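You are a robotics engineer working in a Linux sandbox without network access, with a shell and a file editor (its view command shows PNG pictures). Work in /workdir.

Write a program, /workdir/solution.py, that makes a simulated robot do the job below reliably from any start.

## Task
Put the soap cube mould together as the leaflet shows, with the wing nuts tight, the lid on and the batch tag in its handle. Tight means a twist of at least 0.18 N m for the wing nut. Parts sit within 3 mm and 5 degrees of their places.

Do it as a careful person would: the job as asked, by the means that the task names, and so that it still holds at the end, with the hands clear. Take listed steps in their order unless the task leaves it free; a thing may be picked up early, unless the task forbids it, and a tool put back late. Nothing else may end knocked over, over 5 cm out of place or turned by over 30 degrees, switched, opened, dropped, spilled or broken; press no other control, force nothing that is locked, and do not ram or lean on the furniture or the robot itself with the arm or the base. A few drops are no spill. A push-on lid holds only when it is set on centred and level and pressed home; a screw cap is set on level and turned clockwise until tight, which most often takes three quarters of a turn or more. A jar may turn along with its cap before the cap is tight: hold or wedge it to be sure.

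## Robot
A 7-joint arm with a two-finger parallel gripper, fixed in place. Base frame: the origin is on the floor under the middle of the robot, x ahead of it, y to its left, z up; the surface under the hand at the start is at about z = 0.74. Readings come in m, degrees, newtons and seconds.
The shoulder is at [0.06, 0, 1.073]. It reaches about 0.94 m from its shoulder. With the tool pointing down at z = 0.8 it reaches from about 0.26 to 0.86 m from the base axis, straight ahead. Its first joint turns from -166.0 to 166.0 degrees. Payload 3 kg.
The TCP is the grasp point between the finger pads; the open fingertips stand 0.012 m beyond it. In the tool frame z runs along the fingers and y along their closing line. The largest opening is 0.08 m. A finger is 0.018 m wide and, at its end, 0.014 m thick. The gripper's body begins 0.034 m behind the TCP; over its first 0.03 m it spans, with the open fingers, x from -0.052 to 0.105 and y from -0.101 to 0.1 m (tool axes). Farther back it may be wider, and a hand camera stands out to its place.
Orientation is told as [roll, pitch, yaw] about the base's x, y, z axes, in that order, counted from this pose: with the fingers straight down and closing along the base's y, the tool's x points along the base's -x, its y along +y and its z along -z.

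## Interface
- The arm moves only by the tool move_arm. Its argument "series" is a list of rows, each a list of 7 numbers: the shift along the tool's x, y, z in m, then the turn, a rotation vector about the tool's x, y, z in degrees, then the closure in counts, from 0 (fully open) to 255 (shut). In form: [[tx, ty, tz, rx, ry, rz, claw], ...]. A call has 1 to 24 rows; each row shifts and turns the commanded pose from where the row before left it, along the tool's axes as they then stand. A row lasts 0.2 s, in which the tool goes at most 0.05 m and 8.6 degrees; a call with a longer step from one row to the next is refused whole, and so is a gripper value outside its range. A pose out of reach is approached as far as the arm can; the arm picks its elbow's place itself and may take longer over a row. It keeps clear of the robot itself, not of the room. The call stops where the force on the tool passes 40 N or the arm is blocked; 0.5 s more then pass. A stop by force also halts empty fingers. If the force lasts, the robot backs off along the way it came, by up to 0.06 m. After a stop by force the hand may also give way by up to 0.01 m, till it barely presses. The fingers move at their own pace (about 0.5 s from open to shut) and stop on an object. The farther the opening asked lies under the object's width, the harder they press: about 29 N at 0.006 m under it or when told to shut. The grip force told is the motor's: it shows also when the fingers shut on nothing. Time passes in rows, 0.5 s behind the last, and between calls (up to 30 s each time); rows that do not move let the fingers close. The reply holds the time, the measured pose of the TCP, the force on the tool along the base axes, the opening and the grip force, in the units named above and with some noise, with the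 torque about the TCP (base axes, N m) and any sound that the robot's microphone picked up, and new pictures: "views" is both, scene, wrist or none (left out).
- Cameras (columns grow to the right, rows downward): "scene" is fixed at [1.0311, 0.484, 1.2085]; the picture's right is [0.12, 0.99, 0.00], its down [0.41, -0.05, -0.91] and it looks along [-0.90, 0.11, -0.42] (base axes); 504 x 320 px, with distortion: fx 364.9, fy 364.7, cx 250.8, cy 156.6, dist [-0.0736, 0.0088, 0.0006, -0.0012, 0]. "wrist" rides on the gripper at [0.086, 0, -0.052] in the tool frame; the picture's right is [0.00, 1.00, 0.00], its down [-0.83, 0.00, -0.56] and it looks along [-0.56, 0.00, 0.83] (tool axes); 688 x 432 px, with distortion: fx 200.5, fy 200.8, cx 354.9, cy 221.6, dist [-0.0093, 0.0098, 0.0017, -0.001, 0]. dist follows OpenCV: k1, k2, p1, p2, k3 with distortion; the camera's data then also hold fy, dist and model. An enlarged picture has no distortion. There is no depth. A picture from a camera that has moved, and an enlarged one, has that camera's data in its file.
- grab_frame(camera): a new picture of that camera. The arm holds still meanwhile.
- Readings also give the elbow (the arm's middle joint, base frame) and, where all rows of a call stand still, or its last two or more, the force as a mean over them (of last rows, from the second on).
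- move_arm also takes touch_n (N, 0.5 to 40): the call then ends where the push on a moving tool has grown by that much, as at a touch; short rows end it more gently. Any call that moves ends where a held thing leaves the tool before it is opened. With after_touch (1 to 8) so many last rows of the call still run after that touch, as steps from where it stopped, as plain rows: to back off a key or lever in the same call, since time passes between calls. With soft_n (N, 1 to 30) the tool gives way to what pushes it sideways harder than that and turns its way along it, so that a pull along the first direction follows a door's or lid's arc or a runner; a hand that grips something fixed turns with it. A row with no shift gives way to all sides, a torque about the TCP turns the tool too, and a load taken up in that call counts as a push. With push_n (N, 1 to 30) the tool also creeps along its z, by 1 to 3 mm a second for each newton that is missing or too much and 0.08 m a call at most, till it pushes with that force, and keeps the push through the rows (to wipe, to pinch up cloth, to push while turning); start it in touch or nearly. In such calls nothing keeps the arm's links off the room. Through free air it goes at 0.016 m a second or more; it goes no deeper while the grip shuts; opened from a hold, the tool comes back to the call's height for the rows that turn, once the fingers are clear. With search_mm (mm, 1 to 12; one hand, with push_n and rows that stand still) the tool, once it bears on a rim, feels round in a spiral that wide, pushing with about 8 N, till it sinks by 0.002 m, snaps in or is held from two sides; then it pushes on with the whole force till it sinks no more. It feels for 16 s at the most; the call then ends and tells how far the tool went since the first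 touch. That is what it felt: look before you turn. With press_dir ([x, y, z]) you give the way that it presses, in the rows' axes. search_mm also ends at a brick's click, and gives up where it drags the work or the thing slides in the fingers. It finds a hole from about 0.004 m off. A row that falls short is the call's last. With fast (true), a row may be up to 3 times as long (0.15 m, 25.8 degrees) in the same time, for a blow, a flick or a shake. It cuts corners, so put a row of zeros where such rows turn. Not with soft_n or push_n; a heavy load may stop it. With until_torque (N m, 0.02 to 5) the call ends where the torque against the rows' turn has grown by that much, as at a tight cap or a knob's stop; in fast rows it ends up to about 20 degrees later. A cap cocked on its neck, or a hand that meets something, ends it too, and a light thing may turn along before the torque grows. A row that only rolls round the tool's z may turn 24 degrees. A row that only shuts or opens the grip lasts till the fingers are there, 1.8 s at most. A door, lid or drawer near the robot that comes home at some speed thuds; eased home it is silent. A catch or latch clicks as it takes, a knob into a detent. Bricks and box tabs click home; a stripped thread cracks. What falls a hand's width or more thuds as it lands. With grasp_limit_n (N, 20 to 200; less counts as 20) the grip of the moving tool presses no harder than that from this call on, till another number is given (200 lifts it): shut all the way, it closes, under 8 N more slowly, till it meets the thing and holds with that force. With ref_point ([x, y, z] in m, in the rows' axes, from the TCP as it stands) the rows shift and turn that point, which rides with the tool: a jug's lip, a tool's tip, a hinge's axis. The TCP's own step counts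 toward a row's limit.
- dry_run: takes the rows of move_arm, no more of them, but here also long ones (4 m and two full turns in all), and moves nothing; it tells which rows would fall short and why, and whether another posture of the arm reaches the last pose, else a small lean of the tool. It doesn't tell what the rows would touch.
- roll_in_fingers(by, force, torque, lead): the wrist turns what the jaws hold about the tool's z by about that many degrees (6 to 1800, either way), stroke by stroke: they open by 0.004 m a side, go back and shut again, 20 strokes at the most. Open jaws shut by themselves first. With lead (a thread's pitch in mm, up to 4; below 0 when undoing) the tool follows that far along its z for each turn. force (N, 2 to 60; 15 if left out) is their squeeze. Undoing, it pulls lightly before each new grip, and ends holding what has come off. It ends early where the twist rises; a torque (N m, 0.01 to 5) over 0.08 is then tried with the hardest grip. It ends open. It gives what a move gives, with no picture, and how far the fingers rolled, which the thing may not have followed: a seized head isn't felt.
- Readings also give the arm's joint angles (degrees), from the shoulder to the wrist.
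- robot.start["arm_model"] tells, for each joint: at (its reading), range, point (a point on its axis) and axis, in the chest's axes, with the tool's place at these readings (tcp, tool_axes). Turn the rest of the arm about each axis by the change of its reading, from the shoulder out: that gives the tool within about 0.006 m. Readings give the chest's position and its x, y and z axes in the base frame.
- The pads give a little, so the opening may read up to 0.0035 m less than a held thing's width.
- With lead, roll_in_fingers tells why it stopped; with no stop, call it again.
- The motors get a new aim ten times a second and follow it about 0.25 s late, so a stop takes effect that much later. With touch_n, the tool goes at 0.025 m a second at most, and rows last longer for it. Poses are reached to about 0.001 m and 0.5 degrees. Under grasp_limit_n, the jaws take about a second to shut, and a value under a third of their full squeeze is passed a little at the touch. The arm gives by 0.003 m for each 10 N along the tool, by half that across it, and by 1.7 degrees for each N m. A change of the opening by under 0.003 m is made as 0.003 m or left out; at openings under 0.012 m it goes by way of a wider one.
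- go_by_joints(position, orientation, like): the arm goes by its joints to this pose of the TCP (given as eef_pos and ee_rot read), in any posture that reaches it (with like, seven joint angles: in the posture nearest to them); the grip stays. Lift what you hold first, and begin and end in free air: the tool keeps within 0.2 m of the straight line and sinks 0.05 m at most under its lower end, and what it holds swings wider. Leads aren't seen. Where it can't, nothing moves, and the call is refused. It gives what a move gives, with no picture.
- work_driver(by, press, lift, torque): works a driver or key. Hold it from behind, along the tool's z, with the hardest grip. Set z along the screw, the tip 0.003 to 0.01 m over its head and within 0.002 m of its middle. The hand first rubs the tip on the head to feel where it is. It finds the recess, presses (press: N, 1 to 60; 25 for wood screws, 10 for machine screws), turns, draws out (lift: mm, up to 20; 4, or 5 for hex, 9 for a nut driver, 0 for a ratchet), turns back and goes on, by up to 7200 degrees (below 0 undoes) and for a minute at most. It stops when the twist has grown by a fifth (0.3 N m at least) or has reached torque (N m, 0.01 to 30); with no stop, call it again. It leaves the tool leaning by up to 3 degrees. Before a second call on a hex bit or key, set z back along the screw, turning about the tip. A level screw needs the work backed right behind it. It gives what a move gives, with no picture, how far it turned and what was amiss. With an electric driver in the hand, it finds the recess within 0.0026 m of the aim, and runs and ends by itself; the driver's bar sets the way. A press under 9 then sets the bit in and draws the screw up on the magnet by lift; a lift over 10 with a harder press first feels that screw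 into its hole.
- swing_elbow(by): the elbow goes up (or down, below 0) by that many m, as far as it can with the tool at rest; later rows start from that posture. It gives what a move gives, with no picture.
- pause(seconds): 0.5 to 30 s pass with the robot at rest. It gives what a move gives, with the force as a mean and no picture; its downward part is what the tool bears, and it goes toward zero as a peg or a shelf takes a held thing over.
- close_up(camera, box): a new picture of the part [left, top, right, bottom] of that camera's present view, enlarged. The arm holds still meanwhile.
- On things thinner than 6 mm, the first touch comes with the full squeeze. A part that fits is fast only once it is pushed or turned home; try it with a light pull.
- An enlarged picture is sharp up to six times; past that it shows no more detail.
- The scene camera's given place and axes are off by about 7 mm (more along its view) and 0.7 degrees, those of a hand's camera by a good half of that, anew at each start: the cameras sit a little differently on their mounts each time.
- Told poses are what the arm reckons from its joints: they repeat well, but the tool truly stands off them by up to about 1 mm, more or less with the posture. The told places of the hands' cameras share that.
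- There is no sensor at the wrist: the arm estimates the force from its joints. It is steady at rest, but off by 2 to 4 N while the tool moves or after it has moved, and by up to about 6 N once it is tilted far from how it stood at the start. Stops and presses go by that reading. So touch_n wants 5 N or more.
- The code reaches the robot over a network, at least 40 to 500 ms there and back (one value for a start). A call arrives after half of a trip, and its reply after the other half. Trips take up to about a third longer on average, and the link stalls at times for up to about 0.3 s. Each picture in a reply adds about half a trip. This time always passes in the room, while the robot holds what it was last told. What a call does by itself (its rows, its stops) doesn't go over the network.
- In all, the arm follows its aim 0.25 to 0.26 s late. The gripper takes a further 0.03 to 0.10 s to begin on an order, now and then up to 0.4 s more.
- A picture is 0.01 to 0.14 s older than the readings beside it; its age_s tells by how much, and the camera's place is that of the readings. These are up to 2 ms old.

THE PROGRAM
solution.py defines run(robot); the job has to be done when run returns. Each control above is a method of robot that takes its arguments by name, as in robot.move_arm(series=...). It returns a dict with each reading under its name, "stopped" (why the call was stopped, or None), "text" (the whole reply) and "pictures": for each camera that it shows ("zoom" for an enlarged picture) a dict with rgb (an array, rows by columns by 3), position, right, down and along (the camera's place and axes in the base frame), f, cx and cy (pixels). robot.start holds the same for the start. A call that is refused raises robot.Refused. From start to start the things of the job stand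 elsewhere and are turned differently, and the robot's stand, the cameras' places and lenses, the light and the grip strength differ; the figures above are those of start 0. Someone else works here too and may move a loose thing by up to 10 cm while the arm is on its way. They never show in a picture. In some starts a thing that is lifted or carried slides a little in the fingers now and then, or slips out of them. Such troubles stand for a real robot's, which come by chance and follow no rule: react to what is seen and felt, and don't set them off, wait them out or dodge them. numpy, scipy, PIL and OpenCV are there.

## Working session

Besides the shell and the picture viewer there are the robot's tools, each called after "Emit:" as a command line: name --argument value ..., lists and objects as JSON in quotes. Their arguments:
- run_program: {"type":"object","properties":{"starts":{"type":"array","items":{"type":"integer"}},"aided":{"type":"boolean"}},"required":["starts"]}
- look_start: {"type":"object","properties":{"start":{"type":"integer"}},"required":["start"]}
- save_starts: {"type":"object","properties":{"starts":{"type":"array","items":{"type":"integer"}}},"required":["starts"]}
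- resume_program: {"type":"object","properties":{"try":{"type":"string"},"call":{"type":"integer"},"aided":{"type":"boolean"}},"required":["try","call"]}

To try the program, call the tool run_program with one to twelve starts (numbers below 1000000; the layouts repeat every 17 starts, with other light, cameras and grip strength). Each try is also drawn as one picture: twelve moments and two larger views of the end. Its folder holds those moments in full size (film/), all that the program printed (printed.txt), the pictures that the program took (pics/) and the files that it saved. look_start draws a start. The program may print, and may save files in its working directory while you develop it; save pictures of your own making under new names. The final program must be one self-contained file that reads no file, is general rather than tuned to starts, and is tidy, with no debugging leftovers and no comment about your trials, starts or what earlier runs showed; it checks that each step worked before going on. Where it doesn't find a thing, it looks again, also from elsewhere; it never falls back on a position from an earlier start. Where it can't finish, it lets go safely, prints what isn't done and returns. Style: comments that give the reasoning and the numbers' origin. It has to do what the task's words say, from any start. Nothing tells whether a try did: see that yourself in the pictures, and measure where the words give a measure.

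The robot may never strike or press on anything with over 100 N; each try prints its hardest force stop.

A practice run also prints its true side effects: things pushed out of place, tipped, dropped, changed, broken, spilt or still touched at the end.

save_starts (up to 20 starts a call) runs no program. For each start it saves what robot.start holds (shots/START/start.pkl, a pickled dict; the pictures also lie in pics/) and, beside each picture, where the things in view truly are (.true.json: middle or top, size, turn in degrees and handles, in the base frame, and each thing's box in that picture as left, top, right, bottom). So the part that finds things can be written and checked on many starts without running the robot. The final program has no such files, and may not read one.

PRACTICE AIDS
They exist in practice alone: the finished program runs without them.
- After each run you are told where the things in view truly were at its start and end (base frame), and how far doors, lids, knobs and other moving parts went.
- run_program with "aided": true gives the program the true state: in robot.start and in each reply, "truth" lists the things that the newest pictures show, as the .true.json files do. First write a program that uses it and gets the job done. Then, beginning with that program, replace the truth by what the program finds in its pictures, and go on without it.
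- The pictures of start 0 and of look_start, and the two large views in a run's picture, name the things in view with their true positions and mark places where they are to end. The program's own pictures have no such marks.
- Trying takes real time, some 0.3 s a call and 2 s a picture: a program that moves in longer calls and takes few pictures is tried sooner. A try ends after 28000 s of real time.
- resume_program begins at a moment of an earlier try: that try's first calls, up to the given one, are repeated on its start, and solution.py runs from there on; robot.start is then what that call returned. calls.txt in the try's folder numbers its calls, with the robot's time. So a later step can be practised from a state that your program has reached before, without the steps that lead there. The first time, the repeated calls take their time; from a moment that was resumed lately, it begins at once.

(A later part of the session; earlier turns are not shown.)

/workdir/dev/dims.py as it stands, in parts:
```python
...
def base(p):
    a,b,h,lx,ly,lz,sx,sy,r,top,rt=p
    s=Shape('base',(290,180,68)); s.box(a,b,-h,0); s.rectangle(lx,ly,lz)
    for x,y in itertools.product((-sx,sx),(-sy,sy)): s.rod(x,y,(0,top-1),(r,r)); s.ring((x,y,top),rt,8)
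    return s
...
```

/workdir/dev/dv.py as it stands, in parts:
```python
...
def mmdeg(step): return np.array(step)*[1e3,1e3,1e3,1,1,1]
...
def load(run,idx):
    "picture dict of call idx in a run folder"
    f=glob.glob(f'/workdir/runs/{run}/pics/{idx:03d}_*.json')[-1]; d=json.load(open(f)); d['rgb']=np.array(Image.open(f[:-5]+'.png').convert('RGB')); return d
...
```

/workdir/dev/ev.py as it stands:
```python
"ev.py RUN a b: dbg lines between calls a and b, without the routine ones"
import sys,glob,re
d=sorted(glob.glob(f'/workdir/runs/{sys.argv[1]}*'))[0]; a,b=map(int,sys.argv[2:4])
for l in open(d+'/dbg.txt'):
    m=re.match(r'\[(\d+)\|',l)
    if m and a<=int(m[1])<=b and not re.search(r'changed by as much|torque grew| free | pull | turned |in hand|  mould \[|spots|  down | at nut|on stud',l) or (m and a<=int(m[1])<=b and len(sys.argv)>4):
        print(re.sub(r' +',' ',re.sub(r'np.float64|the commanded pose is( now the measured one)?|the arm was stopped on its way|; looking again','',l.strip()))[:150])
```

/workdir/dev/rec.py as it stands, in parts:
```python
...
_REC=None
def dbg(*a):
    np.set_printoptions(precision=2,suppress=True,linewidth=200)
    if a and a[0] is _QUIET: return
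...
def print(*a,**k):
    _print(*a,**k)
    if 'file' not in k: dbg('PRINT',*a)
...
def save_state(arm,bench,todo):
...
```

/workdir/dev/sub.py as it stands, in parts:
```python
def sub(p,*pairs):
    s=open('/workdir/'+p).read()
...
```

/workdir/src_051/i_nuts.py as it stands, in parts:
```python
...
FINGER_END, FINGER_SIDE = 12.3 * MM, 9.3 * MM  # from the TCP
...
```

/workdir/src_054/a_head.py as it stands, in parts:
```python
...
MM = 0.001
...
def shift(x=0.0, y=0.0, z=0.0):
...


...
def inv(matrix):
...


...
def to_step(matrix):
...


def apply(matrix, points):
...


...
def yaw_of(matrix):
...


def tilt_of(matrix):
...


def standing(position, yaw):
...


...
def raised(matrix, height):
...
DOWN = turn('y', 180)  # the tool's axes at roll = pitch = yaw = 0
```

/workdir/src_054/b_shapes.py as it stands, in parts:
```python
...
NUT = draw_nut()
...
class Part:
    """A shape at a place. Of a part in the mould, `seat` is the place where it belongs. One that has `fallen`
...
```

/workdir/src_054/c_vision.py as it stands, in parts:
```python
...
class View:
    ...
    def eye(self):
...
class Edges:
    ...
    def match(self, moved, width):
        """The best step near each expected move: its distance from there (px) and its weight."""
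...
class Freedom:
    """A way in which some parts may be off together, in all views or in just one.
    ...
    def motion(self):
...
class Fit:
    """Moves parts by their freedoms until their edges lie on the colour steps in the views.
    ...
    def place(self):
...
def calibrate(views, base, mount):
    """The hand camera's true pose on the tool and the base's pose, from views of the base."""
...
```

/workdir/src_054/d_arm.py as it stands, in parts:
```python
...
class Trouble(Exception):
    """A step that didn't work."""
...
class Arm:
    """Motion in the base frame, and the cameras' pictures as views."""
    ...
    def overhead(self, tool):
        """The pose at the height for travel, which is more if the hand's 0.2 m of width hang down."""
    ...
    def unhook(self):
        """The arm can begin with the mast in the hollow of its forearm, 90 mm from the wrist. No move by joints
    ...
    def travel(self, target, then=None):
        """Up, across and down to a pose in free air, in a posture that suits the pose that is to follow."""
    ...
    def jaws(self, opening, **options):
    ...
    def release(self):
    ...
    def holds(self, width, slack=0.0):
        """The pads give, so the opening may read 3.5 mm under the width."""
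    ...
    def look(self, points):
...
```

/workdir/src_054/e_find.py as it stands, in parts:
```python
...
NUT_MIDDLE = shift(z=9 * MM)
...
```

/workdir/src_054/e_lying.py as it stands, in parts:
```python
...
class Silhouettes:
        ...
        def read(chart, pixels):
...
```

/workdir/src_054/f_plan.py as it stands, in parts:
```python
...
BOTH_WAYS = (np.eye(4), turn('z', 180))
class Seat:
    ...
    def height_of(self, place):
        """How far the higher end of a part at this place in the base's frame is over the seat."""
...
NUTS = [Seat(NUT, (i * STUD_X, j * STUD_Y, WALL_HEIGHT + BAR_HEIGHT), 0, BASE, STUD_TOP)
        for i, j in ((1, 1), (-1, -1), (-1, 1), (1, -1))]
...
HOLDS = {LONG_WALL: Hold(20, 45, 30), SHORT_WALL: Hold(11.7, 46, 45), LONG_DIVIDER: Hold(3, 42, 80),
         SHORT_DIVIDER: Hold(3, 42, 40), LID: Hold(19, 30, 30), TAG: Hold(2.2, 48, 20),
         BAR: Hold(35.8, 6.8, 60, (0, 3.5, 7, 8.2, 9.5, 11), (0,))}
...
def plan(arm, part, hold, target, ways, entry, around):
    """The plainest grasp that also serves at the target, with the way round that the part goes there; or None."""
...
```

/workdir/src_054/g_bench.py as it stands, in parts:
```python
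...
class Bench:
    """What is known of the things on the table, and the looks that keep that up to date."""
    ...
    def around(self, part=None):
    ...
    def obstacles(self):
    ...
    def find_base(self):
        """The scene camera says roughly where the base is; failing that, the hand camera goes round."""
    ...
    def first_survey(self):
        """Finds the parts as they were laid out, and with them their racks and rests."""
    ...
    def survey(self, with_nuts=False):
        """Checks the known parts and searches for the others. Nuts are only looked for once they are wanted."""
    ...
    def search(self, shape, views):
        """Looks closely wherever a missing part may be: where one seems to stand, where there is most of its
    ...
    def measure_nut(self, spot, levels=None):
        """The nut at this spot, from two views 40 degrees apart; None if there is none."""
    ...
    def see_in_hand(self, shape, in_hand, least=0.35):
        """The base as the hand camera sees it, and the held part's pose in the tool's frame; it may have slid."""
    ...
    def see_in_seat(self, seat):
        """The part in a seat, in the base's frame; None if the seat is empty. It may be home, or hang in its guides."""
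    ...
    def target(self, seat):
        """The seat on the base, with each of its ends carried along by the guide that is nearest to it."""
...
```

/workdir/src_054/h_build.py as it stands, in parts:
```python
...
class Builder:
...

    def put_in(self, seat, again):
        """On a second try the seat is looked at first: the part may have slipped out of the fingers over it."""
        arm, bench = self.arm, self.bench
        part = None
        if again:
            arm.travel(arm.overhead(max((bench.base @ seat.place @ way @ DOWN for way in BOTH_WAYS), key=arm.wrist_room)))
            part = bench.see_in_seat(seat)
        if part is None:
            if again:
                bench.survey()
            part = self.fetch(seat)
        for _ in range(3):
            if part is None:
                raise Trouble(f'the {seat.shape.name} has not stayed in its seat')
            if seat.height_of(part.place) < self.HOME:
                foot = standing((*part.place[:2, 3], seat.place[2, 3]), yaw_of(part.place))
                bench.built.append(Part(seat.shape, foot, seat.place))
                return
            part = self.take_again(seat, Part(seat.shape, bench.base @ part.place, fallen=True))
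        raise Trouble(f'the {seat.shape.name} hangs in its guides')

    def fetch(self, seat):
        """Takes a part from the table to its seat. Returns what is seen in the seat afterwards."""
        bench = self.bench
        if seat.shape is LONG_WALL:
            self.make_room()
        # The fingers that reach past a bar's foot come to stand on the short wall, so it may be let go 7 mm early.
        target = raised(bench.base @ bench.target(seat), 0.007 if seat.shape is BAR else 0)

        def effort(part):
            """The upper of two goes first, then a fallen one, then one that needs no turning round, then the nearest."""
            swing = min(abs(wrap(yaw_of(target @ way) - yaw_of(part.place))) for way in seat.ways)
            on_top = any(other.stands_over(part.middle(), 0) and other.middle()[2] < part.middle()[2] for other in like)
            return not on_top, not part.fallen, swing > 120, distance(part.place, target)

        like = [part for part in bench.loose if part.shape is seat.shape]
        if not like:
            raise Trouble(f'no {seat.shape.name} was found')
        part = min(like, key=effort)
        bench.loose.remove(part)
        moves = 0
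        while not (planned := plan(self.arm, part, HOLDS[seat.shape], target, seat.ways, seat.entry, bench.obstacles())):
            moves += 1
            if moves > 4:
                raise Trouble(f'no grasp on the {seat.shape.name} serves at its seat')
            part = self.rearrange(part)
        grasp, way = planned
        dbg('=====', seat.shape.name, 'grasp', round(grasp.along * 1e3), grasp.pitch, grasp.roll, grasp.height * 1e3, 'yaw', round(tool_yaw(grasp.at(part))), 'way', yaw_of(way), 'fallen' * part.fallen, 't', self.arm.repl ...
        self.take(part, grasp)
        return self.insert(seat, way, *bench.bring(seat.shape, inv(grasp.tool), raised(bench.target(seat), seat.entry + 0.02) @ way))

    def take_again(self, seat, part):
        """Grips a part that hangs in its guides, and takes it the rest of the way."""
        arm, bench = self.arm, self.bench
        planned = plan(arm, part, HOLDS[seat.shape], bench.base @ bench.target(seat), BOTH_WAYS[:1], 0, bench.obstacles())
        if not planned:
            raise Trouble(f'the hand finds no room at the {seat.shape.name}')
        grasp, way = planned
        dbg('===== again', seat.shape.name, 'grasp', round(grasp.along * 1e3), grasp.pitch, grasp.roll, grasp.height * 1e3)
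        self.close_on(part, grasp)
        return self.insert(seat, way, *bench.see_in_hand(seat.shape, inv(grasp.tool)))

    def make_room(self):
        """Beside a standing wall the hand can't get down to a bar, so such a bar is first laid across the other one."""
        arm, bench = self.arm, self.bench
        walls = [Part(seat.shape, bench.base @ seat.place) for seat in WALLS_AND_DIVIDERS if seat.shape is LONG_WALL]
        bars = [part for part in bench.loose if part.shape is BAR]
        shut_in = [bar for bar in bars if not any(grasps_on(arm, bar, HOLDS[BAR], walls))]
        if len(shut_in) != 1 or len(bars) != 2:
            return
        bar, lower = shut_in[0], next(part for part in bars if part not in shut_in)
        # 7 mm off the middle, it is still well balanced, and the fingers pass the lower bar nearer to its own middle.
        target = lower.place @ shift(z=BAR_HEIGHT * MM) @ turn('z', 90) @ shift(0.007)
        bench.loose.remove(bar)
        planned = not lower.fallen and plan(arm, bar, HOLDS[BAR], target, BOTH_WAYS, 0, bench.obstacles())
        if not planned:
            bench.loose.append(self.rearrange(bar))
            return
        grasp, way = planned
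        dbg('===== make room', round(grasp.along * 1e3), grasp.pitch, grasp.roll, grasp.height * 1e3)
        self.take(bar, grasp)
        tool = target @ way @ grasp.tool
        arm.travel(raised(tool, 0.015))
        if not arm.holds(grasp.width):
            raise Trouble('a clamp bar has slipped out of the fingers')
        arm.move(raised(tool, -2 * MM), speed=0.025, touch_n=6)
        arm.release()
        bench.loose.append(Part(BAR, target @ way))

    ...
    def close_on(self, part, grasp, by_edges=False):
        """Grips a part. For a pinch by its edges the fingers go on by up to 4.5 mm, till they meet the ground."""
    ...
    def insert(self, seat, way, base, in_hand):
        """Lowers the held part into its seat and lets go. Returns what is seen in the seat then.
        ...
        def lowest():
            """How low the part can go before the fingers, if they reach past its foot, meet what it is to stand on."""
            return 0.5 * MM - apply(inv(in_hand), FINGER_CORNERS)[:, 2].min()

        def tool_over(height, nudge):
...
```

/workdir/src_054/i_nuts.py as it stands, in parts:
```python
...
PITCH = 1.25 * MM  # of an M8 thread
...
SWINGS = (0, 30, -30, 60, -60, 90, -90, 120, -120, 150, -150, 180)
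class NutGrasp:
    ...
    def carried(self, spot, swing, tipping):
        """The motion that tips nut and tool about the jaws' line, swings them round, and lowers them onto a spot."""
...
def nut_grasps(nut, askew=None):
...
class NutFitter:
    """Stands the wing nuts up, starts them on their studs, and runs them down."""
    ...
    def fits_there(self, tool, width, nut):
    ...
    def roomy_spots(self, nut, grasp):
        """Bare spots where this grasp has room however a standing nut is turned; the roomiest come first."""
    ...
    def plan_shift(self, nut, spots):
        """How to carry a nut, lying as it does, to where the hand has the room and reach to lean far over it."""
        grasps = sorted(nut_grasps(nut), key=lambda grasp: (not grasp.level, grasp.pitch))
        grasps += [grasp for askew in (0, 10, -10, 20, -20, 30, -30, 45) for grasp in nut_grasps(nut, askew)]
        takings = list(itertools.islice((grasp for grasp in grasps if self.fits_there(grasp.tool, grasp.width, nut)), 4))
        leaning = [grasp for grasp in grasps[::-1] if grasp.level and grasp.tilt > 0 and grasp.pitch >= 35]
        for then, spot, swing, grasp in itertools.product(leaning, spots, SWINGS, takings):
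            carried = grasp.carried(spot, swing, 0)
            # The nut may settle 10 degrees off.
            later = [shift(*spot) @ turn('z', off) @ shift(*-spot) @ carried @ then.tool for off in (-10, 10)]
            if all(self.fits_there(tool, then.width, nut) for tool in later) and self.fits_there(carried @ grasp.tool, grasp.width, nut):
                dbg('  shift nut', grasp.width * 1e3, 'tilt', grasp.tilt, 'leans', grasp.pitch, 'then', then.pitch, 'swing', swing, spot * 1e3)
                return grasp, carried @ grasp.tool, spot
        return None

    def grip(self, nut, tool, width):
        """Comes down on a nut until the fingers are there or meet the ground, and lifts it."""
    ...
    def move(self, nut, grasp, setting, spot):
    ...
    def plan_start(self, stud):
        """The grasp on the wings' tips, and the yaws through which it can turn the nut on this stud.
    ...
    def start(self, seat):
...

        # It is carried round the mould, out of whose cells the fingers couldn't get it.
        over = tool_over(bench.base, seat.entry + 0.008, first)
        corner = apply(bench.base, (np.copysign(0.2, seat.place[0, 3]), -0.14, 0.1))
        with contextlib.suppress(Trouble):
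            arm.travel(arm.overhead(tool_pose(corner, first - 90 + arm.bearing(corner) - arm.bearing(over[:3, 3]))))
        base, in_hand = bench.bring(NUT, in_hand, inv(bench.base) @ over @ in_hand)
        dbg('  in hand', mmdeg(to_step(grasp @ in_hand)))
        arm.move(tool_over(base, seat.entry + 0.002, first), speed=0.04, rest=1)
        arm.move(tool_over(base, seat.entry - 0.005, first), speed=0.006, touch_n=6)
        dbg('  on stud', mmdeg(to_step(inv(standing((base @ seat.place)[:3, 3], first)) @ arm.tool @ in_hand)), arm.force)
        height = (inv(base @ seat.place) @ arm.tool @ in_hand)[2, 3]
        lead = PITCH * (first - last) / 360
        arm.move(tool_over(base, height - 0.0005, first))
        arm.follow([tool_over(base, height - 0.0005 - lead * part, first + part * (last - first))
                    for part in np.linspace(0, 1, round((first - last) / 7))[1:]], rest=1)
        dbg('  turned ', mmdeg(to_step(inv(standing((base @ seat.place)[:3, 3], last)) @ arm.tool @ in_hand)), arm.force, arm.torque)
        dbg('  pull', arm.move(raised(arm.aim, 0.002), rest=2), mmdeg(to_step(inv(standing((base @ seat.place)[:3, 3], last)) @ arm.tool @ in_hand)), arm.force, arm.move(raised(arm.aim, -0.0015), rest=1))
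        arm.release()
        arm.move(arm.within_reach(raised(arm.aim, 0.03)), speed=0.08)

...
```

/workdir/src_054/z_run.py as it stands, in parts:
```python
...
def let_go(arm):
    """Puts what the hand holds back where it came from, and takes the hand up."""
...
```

View /workdir/m1.png

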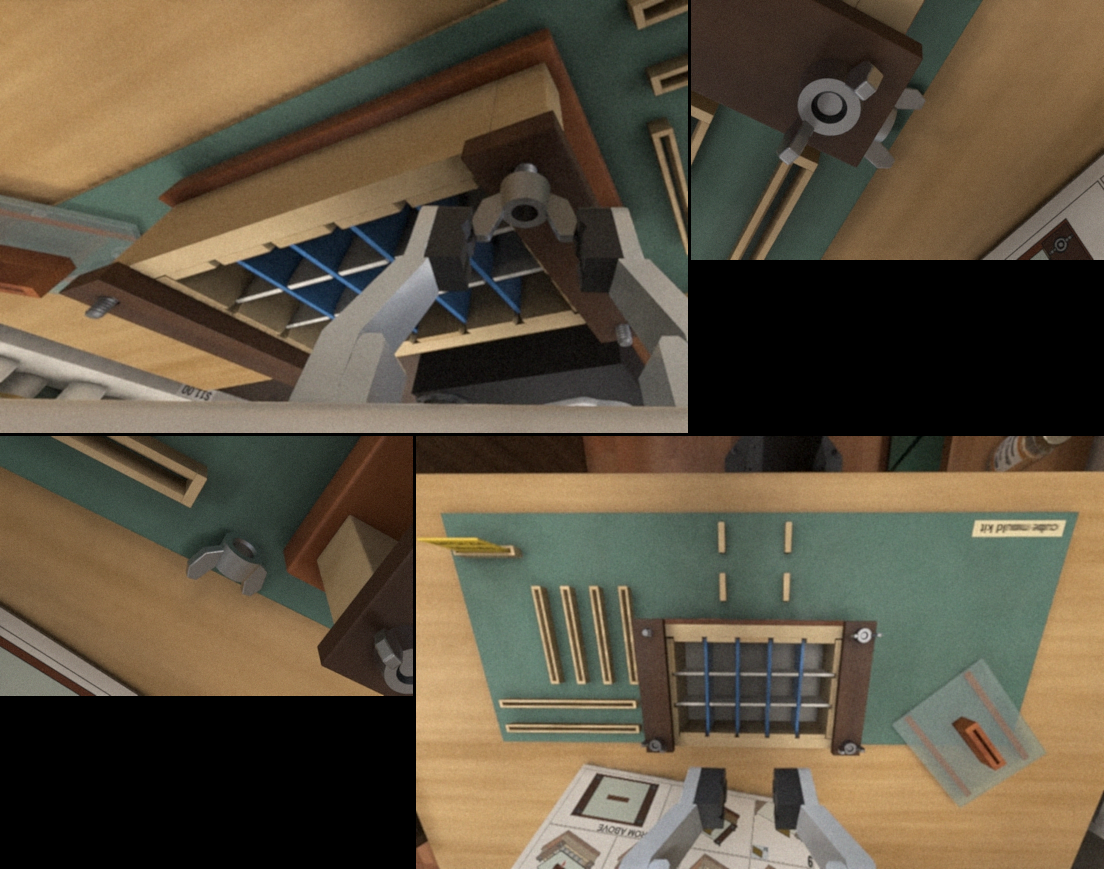

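```bash
cd /workdir && python3 dev/ev.py 054_start103 355 380 x | grep -v "mould \["; python3 - <<'EOF'
import pickle,numpy as np
np.set_printoptions(precision=1,suppress=True)
L=pickle.load(open('/workdir/runs/054_start103/rec.pkl','rb'))
for i in range(369,377):
    n,k,r=L[i]
    if n!='close_up': print(i,n,len(k.get('series',[])),k.get('series',[[0]])[-1][-1],np.array(r['eef_pos'])*1e3,r['wrist_force'],r['gripper_width'],(r['stopped'] or '')[:260])
EOF
for a in "101 670 700" "102 715 740" "107 755 780" "104 690 716" "104 905 937" "99 905 915"; do set -- $a; echo "-- $1"; python3 dev/ev.py 054_start$1 $2 $3 x | grep -v "mould \[\|changed by\|torque grew" | tail -7; done
```

```text
[355|139] in seat [ 0.17 0.12 0.58 -0.43 0.12 -0.12] 0.84
[355|139] ===== clamp bar grasp 0 0 0 6.8 yaw 0 way 0.0 t 465.6
[359|140] part [0.62 0.34 0.62 0.06 0.08 0. ] 0.92 0.92 117
[364|140] lifted 35.1 [ 0.5 0.1 -1.3] [-0.11 0.16 -0.18]
[373|144] down (0, 0, 0) [ 0.25 -0.01 6.99 -0.63 0.15 -0.09] [ 0.1 -1.3 1. ] lowest 6.92
[374|144] stopped: stopped in row 1: the force on the tool passed its limit at 40 N (the [ 0. -0.3 -0.5] [-0.2 -0.06 0.05] 42.9
[377|146] in seat [ 0.56 0.6 0.63 -0.43 0.2 -0.17] 0.86
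370 move_arm 3 255 [ 33.7 621.  845.9] [0.1, 0.1, -1.0] 0.0351 
371 move_arm 7 255 [ 33.8 621.2 831.9] [0.1, -1.3, 1.0] 0.0351 
374 move_arm 1 106 [ 33.5 621.  832. ] [0.0, -0.3, -0.5] 0.0429 stopped in row 1: the force on the tool passed its limit at 40 N (the readings are from after the stop); the commanded pose is now the measured one
375 move_arm 6 106 [ 33.4 621.2 951.2] [-1.4, 0.5, 0.1] 0.0472 
-- 101
[676|407] over nut [ 0.62 -0.81 -0. 0. -0. -0.02] 0.85
[680|407] at nut [-0.17 0.21 -0.14 0.03 0. 0.07] [-0.4 -3.1 -1. ]
[682|407] lifted 2.4 [ 1.9 -2. -2.4]
[686|407] set down [10.85 0.59 -9.65 0.13 0.2 -0.19] [-0.6 -2.2 -3.6]
[695|431] nut [344.31 459.06 759.63] tilt 63.41 xtilt 59.92 yaw -169.58 low 750.3 0.4
[695|431] PRINT a wing nut is not where it was set down
[698|438] mould again [ 0.1 -0.53 0.33 -0.03 -0.09 0.09] [(0.85), (0.85), (0.22), (0.85), (0.26), (0.46), (0.22)]
-- 102
[729|407] nut [ 41.73 740.8 830.5 ] tilt 0.88 xtilt 0.54 yaw -2.67 low 830.37 0.84
[729|407] ===== nut [ 0.12 -0.07] pitch 0.0 yaws 329.01 65.01 t 1386.8
[729|407] right nut 31.52 tilt 95.45 leans 25 50 swing 60 [ 16.82 460.52 749.21]
[733|408] over nut [-0.25 -0.83 0. 0. 0. -0.31] 0.87
[737|408] at nut [-0.21 -0.06 -0.25 -0.18 0.1 -0.17] [-1.2 -0.2 -0.5]
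[739|408] lifted 0.0 [-0.2 -0.4 -0.4]
[739|408] PRINT the fingers missed the wing nut
-- 107
[757|427] set down [-0.54 -0.06 -0.25 -0.07 0. -0.05] [-1.4 0.9 -0.2]
[768|451] nut [ 5.64 417.8 757.82] tilt 95.39 xtilt 18.1 yaw 28.5 low 749.46 0.79
[768|451] right nut 31.57 tilt 95.4 leans 25 50 swing -120 [ -1.52 422.29 748.35]
[773|452] over nut [ 0.66 -1.75 -0. 0. 0. -0.71] 0.78
[777|452] at nut [ 0. 0.34 0.04 -0.09 0.1 -0.19] [ 1.8 -0.8 2.2]
[779|452] lifted 0.0 [ 1.6 -0.7 1.6]
[779|452] PRINT the fingers missed the wing nut
-- 104
[702|492] free [-0.12 -0.11 0.05] 150.9
[703|492] tight True stroke 10 lean 0 [-0.08 0.06 0.19] [ 1.7 -0.7 -0.9] 134.6 21.8
[711|516] nut [ 57.55 651.25 829.96] tilt 1.97 xtilt 0.37 yaw 172.22 low 829.67 0.75
[711|516] ===== nut [-0.12 0.07] pitch 0.0 yaws 349.86 85.86 t 1348.7
[711|516] right nut 16.28 tilt 0.38 leans 5 0 swing 0 [ 32.47 530.59 748.92]
[715|517] over nut [ 0.85 0.53 0. -0. -0. 1.18] 0.13
[715|517] PRINT a wing nut is not where it was
-- 104
[909|723] right nut 31.54 tilt 96.01 leans 25 50 swing 90 [-15.11 547.79 748.92]
[914|724] over nut [ 0.21 -0.48 -0. -0. 0. -0.82] 0.85
[918|724] at nut [-0.42 0.07 0.08 0.05 -0.1 -0.33] [ 1.7 -0.3 -0.7]
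[920|724] lifted 14.4 [ 1.5 -0.4 -2.2]
[926|724] set down [-0.33 -0.02 0.15 0.26 0.1 0.04] [ 2.2 0.3 -1.9]
[936|748] nut [-30.18 546.71 771.11] tilt 160.36 xtilt -18.54 yaw 137.28 low 748.63 0.43
[936|748] PRINT a wing nut is not where it was set down
-- 99
[905|548] nut [290. 648.54 829.45] tilt 0.38 xtilt -0.21 yaw 149.37 low 829.4 0.88
[905|548] ===== lid grasp -18 0 0 30.0 yaw 131 way 180.0 t 1731.3
[909|549] part [ 0.29 0.19 -0.09 0.23 0.07 0.01] 0.78 0.77 399
[914|549] lifted 0.0 [ 0.4 -0.2 -0.7] [-0.01 0.22 -0.1 ]
[914|549] PRINT the fingers missed the lid
```

```bash
cd /workdir && python3 - <<'EOF'
import glob,re,numpy as np
np.set_printoptions(precision=1,suppress=True,linewidth=170)
rows=[]
num=lambda s:[float(x) for x in re.findall(r'-?\d+\.?\d*',s)]
for d in sorted(glob.glob('/workdir/runs/054*')):
    cur={}
    for l in open(d+'/dbg.txt'):
        t=l.split(']',1)[1]
        if '  in hand' in t: cur={'h':num(t)}
        elif '  on stud' in t: cur['s']=num(t)
        elif '  turned' in t: cur['t']=num(t)
        elif '  pull' in t:
            cur['p']=num(t[t.index('['):]); rows.append(cur['h'][:5]+[cur['s'][2],cur['t'][2],cur['p'][2],cur['p'][8]-cur['t'][8]])
R=np.array(rows); print(len(R)); print('x y z rx ry | on stud z, turned z, pull z, pull dF'); print(np.percentile(R,[0,5,25,50,75,95,100],axis=0))
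print(R[(np.abs(R[:,1:4])>(2,2.5,4)).any(1)])
EOF
grep -h "in seat" runs/054*/dbg.txt | awk '{print $NF}' | sort -n | head -12 | tr '\n' ' '; grep -h -B2 "===== again" runs/054*/dbg.txt | grep "in seat\|again" | sed 's/  */ /g' | cut -c1-120
```

```text
48
x y z rx ry | on stud z, turned z, pull z, pull dF
[[-0.5 -0.5 -6.5 -0.1 -0.3  6.9  5.   5.  -6.5]
 [-0.3 -0.3 -2.3 -0.  -0.2  7.1  5.2  5.9 -5.6]
 [-0.   0.1 -0.6  0.  -0.1  7.6  6.7  6.7 -5.1]
 [ 0.   0.3 -0.2  0.1  0.   7.9  7.1  7.1 -4.1]
 [ 0.1  0.6  0.2  0.1  0.1  8.3  7.7  7.7 -3.1]
 [ 0.3  1.   0.9  0.6  0.3 10.   9.   9.3 -1.6]
 [ 0.5  6.3 10.3 16.6  0.4 22.2 19.6 21.6 -0.1]]
[[ 0.1  6.3 10.3 16.6  0.  22.2 19.6 21.6 -1.3]
 [-0.1  1.5 -6.5  1.2  0.1  6.9  6.2  6.2 -3. ]
 [-0.1 -0.5 -2.6  0.5  0.2  8.4  8.1  9.4 -0.1]
 [ 0.1  0.6 -6.2  0.6  0.1  8.1  7.7  7.7 -2.9]]
0.27 0.41 0.45 0.51 0.57 0.61 0.71 0.73 0.73 0.74 0.74 0.74 [354|139] in seat [-0.8 -0.21 6.53 1.78 0.03 -0.01] 0.82
[354|139] ===== again clamp bar grasp 0 0 0 13.8
[350|137] in seat [-0.5 -0.37 6.49 0.99 0.05 0.11] 0.83
[350|137] ===== again clamp bar grasp 0 0 0 13.8
[389|150] in seat [ 0.84 0.5 6.18 -2.58 0.08 0.04] 0.85
[389|150] ===== again clamp bar grasp 0 0 0 13.8
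[350|137] in seat [-0.62 -0.05 6.09 0.57 0.08 0.21] 0.82
[350|137] ===== again clamp bar grasp 0 0 0 13.8
```

```bash
cd /workdir && cat > dev/t51.py <<'EOF'
# openings after each nut grip and lift, by kind of grasp
import pickle,glob,re,sys,collections
K=collections.defaultdict(list)
for b in sys.argv[1:]:
  for d in sorted(glob.glob(f'/workdir/runs/{b}*')):
    L=pickle.load(open(d+'/rec.pkl','rb')); kind='upright'; T=open(d+'/dbg.txt').read().split('\n')
    for j,l in enumerate(T):
        m=re.search(r'(right|shift) nut ([\d.]+) tilt (-?[\d.]+) leans (\d+) (\S+)',l)
        if m: kind=f'{m[1]} w{round(float(m[2])/5)*5} t{round(float(m[3])/10)*10} p{m[4]}'
        elif '===== nut' in l or 'PRINT' in l: kind='upright'
        if '  at nut' in l:
            c=int(re.match(r'\[(\d+)',l)[1]); w=[L[c+k][2]['gripper_width']*1e3 for k in (1,2)]
            nxt=next((x for x in T[j+1:] if re.search('set down|in hand|PRINT',x)),''); c2=int(re.match(r'\[(\d+)',nxt)[1]) if nxt else c+2
            w.append(min(L[i][2].get('gripper_width',1) for i in range(c+1,c2+1))*1e3)
            K[kind].append('ok' if w[0]-w[2]<2 and w[0]>10 else f'{d.split("start")[1]}:'+'/'.join(f'{x:.0f}' for x in w)); kind='upright'
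for k,v in sorted(K.items()): print(k,len(v),[x for x in v if x!='ok'])
EOF
python3 dev/t51.py 054; echo; python3 dev/t51.py 051 043; python3 - <<'EOF'
import pickle
L=pickle.load(open('/workdir/runs/054_start99/rec.pkl','rb')); print([L[i][2]['gripper_width'] for i in (912,913,914)],L[914][2]['text'][-300:])
EOF
```

```text
right w15 t-40 p0 1 []
right w15 t0 p0 6 []
right w15 t0 p10 1 []
right w15 t20 p5 1 []
right w15 t40 p0 1 []
right w15 t70 p0 1 []
right w30 t-40 p0 1 []
right w30 t0 p0 1 []
right w30 t10 p5 1 []
right w30 t100 p25 6 ['101:2/2/2', '102:0/0/0', '107:0/0/0']
right w30 t100 p30 1 []
right w30 t90 p20 2 []
right w35 t-120 p0 6 []
right w35 t0 p20 1 []
right w35 t0 p5 1 []
shift w20 t-30 p40 1 ['97:3/3/2']
upright 49 ['100:32/32/0']

right w15 t-40 p0 1 []
right w15 t0 p0 5 []
right w15 t0 p10 1 []
right w15 t0 p25 1 []
right w15 t0 p35 1 []
right w15 t0 p5 2 []
right w15 t20 p5 1 []
right w15 t40 p0 1 []
right w15 t50 p0 1 []
right w30 t-40 p0 1 []
right w30 t0 p0 1 []
right w30 t10 p5 1 []
right w30 t100 p20 2 ['90:30/30/14']
right w30 t100 p25 6 ['93:19/0/0', '68:30/30/14']
right w30 t90 p20 1 []
right w35 t-120 p0 4 ['94:31/31/0']
right w35 t-120 p15 1 []
right w35 t0 p5 2 []
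right w35 t120 p50 21 ['84:32/32/0']
shift w15 t0 p30 1 ['93:2/2/2']
shift w20 t-20 p35 1 ['80:2/2/2']
shift w20 t0 p20 1 ['93:0/0/0']
shift w30 t-100 p0 1 []
shift w35 t-120 p0 1 []
shift w35 t-120 p15 1 []
upright 79 ['88:32/32/0', '69:32/32/0', '69:32/32/0', '73:31/31/0', '81:31/31/0', '84:32/32/0', '84:32/32/0']
[0.0304, 0.0, 0.0] 0.1]
gripper_width: 0.0
gripper_force: 30.4
joint angles: [105.4, 71.7, 4.4, 42.8, -4.5, 65.4, -22.5]
elbow: [-0.0328, 0.3131, 1.0942]
joints allow a turn about the tool's z of: [150.0, -190.0]
chest position: [-0.0001, -0.0001, 1.0729]
chest axes: [[1.0, 0.0, 0.0], [0.0, 1.0, 0.0], [0.0, 0.0, 1.0]]
```

```bash
cd /workdir && cat > /tmp/e4.py <<'EOF'
exec(open('/workdir/dev/sub.py').read())
s=open('src/h_build.py').read()
a=s.index('    def put_in(self, seat, again):'); b=s.index('    def fetch(self, seat):')
s=s[:a]+'''    def put_in(self, seat, again):
        """On a second try the seat is looked at first: the part may have slipped out of the fingers over it."""
        arm, bench = self.arm, self.bench
        part = None
        if again:
            arm.travel(arm.overhead(max((bench.base @ seat.place @ way @ DOWN for way in BOTH_WAYS), key=arm.wrist_room)))
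            part = self.take_home(seat, bench.see_in_seat(seat))
            if part is None:
                bench.survey()
        part = part or self.take_home(seat, self.fetch(seat))
        if part is None:
            raise Trouble(f'the {seat.shape.name} has not stayed in its seat')
        foot = standing((*part.place[:2, 3], seat.place[2, 3]), yaw_of(part.place))
        bench.built.append(Part(seat.shape, foot, seat.place))

    def take_home(self, seat, seen):
        """Grips a part that is seen to hang in its guides, and takes it the rest of the way.

        Returns it once it is home; None if there is none to be had there.
        """
        arm, bench = self.arm, self.bench
        for _ in range(4):
            if seen is None or seat.height_of(seen.place) < self.HOME:
                return seen
            part = Part(seat.shape, bench.base @ seen.place, fallen=True)
            planned = plan(arm, part, HOLDS[seat.shape], bench.base @ bench.target(seat), BOTH_WAYS[:1], 0, bench.obstacles())
            if not planned:
                return None
            grasp, way = planned
            dbg('===== again', seat.shape.name, 'grasp', round(grasp.along * 1e3), grasp.pitch, grasp.roll, grasp.height * 1e3)
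            self.close_on(part, grasp)
            if not arm.holds(grasp.width):
                arm.release()
                return None
            seen = self.insert(seat, way, *bench.see_in_hand(seat.shape, inv(grasp.tool)))
        raise Trouble(f'the {seat.shape.name} hangs in its guides')

'''+s[b:]
a=s.index('    def take_again(self'); b=s.index('    def make_room(self):')
s=s[:a]+s[b:]
open('src/h_build.py','w').write(s)
sub('src/h_build.py',
('''            """How low the part can go before the fingers, if they reach past its foot, meet what it is to stand on."""
            return 0.5 * MM -''','''            """How low the part can go, if fingers that reach past its foot are to stay clear of what it will stand on."""
            return 1.2 * MM -'''))
sub('src/i_nuts.py',
('''        dbg('  pull', arm.move(raised(arm.aim, 0.002), rest=2), mmdeg(to_step(inv(standing((base @ seat.place)[:3, 3], last)) @ arm.tool @ in_hand)), arm.force, arm.move(raised(arm.aim, -0.0015), rest=1))
''',''),
('''        arm.move(tool_over(base, seat.entry + 0.002, first), speed=0.04, rest=1)
        arm.move(tool_over(base, seat.entry - 0.005, first), speed=0.006, touch_n=6)
''','''        if tilt_of(arm.tool @ in_hand) > 8:
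            raise Trouble('a wing nut has swivelled in the fingers')
        if not arm.move(tool_over(base, seat.entry + 0.003, first), speed=0.025, touch_n=10, rest=1):
            arm.move(tool_over(base, seat.entry - 0.005, first), speed=0.006, touch_n=6)
'''),
('''        lead = PITCH * (first - last) / 360
''','''        # It meets the stud's tip within 2 mm of where that is expected, unless it isn't held as it seems to be.
        if abs(height - seat.entry) > 0.004:
            raise Trouble('a wing nut has not met its stud')
        lead = PITCH * (first - last) / 360
'''),
('''for askew in (0, 10, -10, 20, -20, 30, -30, 45) for''','''for askew in (0, 10, -10, 20, -20, 30, -30, 45, -45, 60, -60, 75, -75, 90) for'''))
EOF
python3 /tmp/e4.py && cat > dev/x_side.py <<'EOF'
# experiment: tip grip on a nut that lies on its side, in variants
def run(robot):
    arm=Arm(robot); bench=Bench(arm); F=NutFitter(arm,bench)
    rng=np.random.default_rng(int(abs(arm.tool[0,3])*1e4))
    arm.unhook(); bench.find_base(); bench.calibrate(); bench.first_survey(); bench.survey(with_nuts=True); dbg(save_state(arm,bench,[]))
    g0=F.plan_start(bench.base@NUTS[1].place)[0]
    variants=list(itertools.product((25,10),(0,1),(0,1)))*2; rng.shuffle(variants); variants=[tuple(v) for v in variants]
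    def find(nut,pitches,left,spots,tips=True):
        G=[g for g in nut_grasps(nut) if g.level and g.on_hub==0 and g.pitch in pitches and F.fits_there(g.tool,g.width,nut)]
        C=sorted(((abs(abs(g.tilt-g.pitch-b)-left)+.01*g.pitch,k,b) for k,g in enumerate(G) for b in range(-45,51,5)))[:6]
        for (e,k,b),spot,swing in itertools.product([c for c in C if c[0]<7],spots,SWINGS):
            g=G[k]; s=g.carried(spot,swing,-g.pitch-b)@g.tool
            if F.fits_there(s,g.width,nut): return g,s,spot,b
    def trial(nut,g,setting,spot,b,low,gentle):
        if low:
            slope=np.tan(np.radians(g.pitch)); old=(min(3*MM/slope,2*FINGER_SIDE)-3*MM*slope)/2; new=(1.5 if g.pitch>20 else 3.5)*MM
            d=shift(*g.frame[:3,0]*(new-old)); setting=setting@inv(g.tool)@d@g.tool; g.tool=d@g.tool
        tool=g.tool; arm.travel(raised(tool,.05),tool); arm.jaws(.06)
        level=standing(apply(nut.place,NUT_MIDDLE[:3,3]),0); slide=Freedom([nut],(.002,.002,0,0,0,3),(.004,.004,0,0,0,8),level)
        fit=Fit([arm.look(level[:3,3]+.03*np.r_[np.eye(3),-np.eye(3)])],[slide],bench.around(nut))
        if fit.support<.5: raise Trouble('moved')
        tool=slide.motion@tool; arm.jaws(g.width+F.PLAY); arm.move(raised(tool,.025))
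        if not arm.move(raised(tool,.005),speed=.025,touch_n=6): arm.move(raised(tool,-.002*low),speed=.006,touch_n=5 if low else 6)
        dz=(arm.tool[2,3]-tool[2,3])*1e3; fz=arm.force[2]
        arm.look(level[:3,3]+.025*np.r_[np.eye(3),-np.eye(3)]); c=len(_REC.log)-1
        arm.grip(g.width+F.PLAY,gently=gentle); w0=arm.opening*1e3; bench.loose.remove(nut)
        arm.move(raised(arm.aim,.025),speed=.04); w1=arm.opening*1e3; t=None
        try:
            if w1>1:
                arm.travel(raised(setting,.02),setting)
                if not arm.move(raised(setting,.004),speed=.025,touch_n=6): arm.move(raised(setting,-.003),speed=.006,touch_n=5)
            else: spot=level[:3,3]
            w2=arm.opening*1e3; arm.release(); arm.move(raised(arm.aim,.03),speed=.06)
            n=bench.measure_nut(spot)
            if n is None: raise Trouble('lost')
            bench.loose.append(n); t=round(tilt_of(n.place))
        finally: dbg('TRIAL',g.pitch,low,gentle,'call',c,'tilt',round(g.tilt),'back',b,'dz',dz,'fz',fz,'w',w0,w1,'then',t)
    for _ in range(44):
        if not variants: break
        try:
            nuts=sorted((p for p in bench.loose if p.shape is NUT),key=lambda n:abs(tilt_of(n.place)-95))
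            for nut in nuts:
                spots=F.roomy_spots(nut,g0)[:6]; T=tilt_of(nut.place)
                if 85<T<105:
                    p,low,gentle=variants[-1]; P=find(nut,(p,),T-p-50,spots)
                    if P: variants.pop(); trial(nut,*P,low,gentle); break
                else:
                    P=find(nut,range(0,51,5),92,spots)
                    if P: F.move(nut,*P[:3]); break
            else: print('no plan'); break
        except Trouble as e:
            dbg('trouble',e); let_go(arm); bench.survey(with_nuts=True)
    let_go(arm)
EOF
python3 dev/build.py dev/x_side.py
```

```text
(no output)
```

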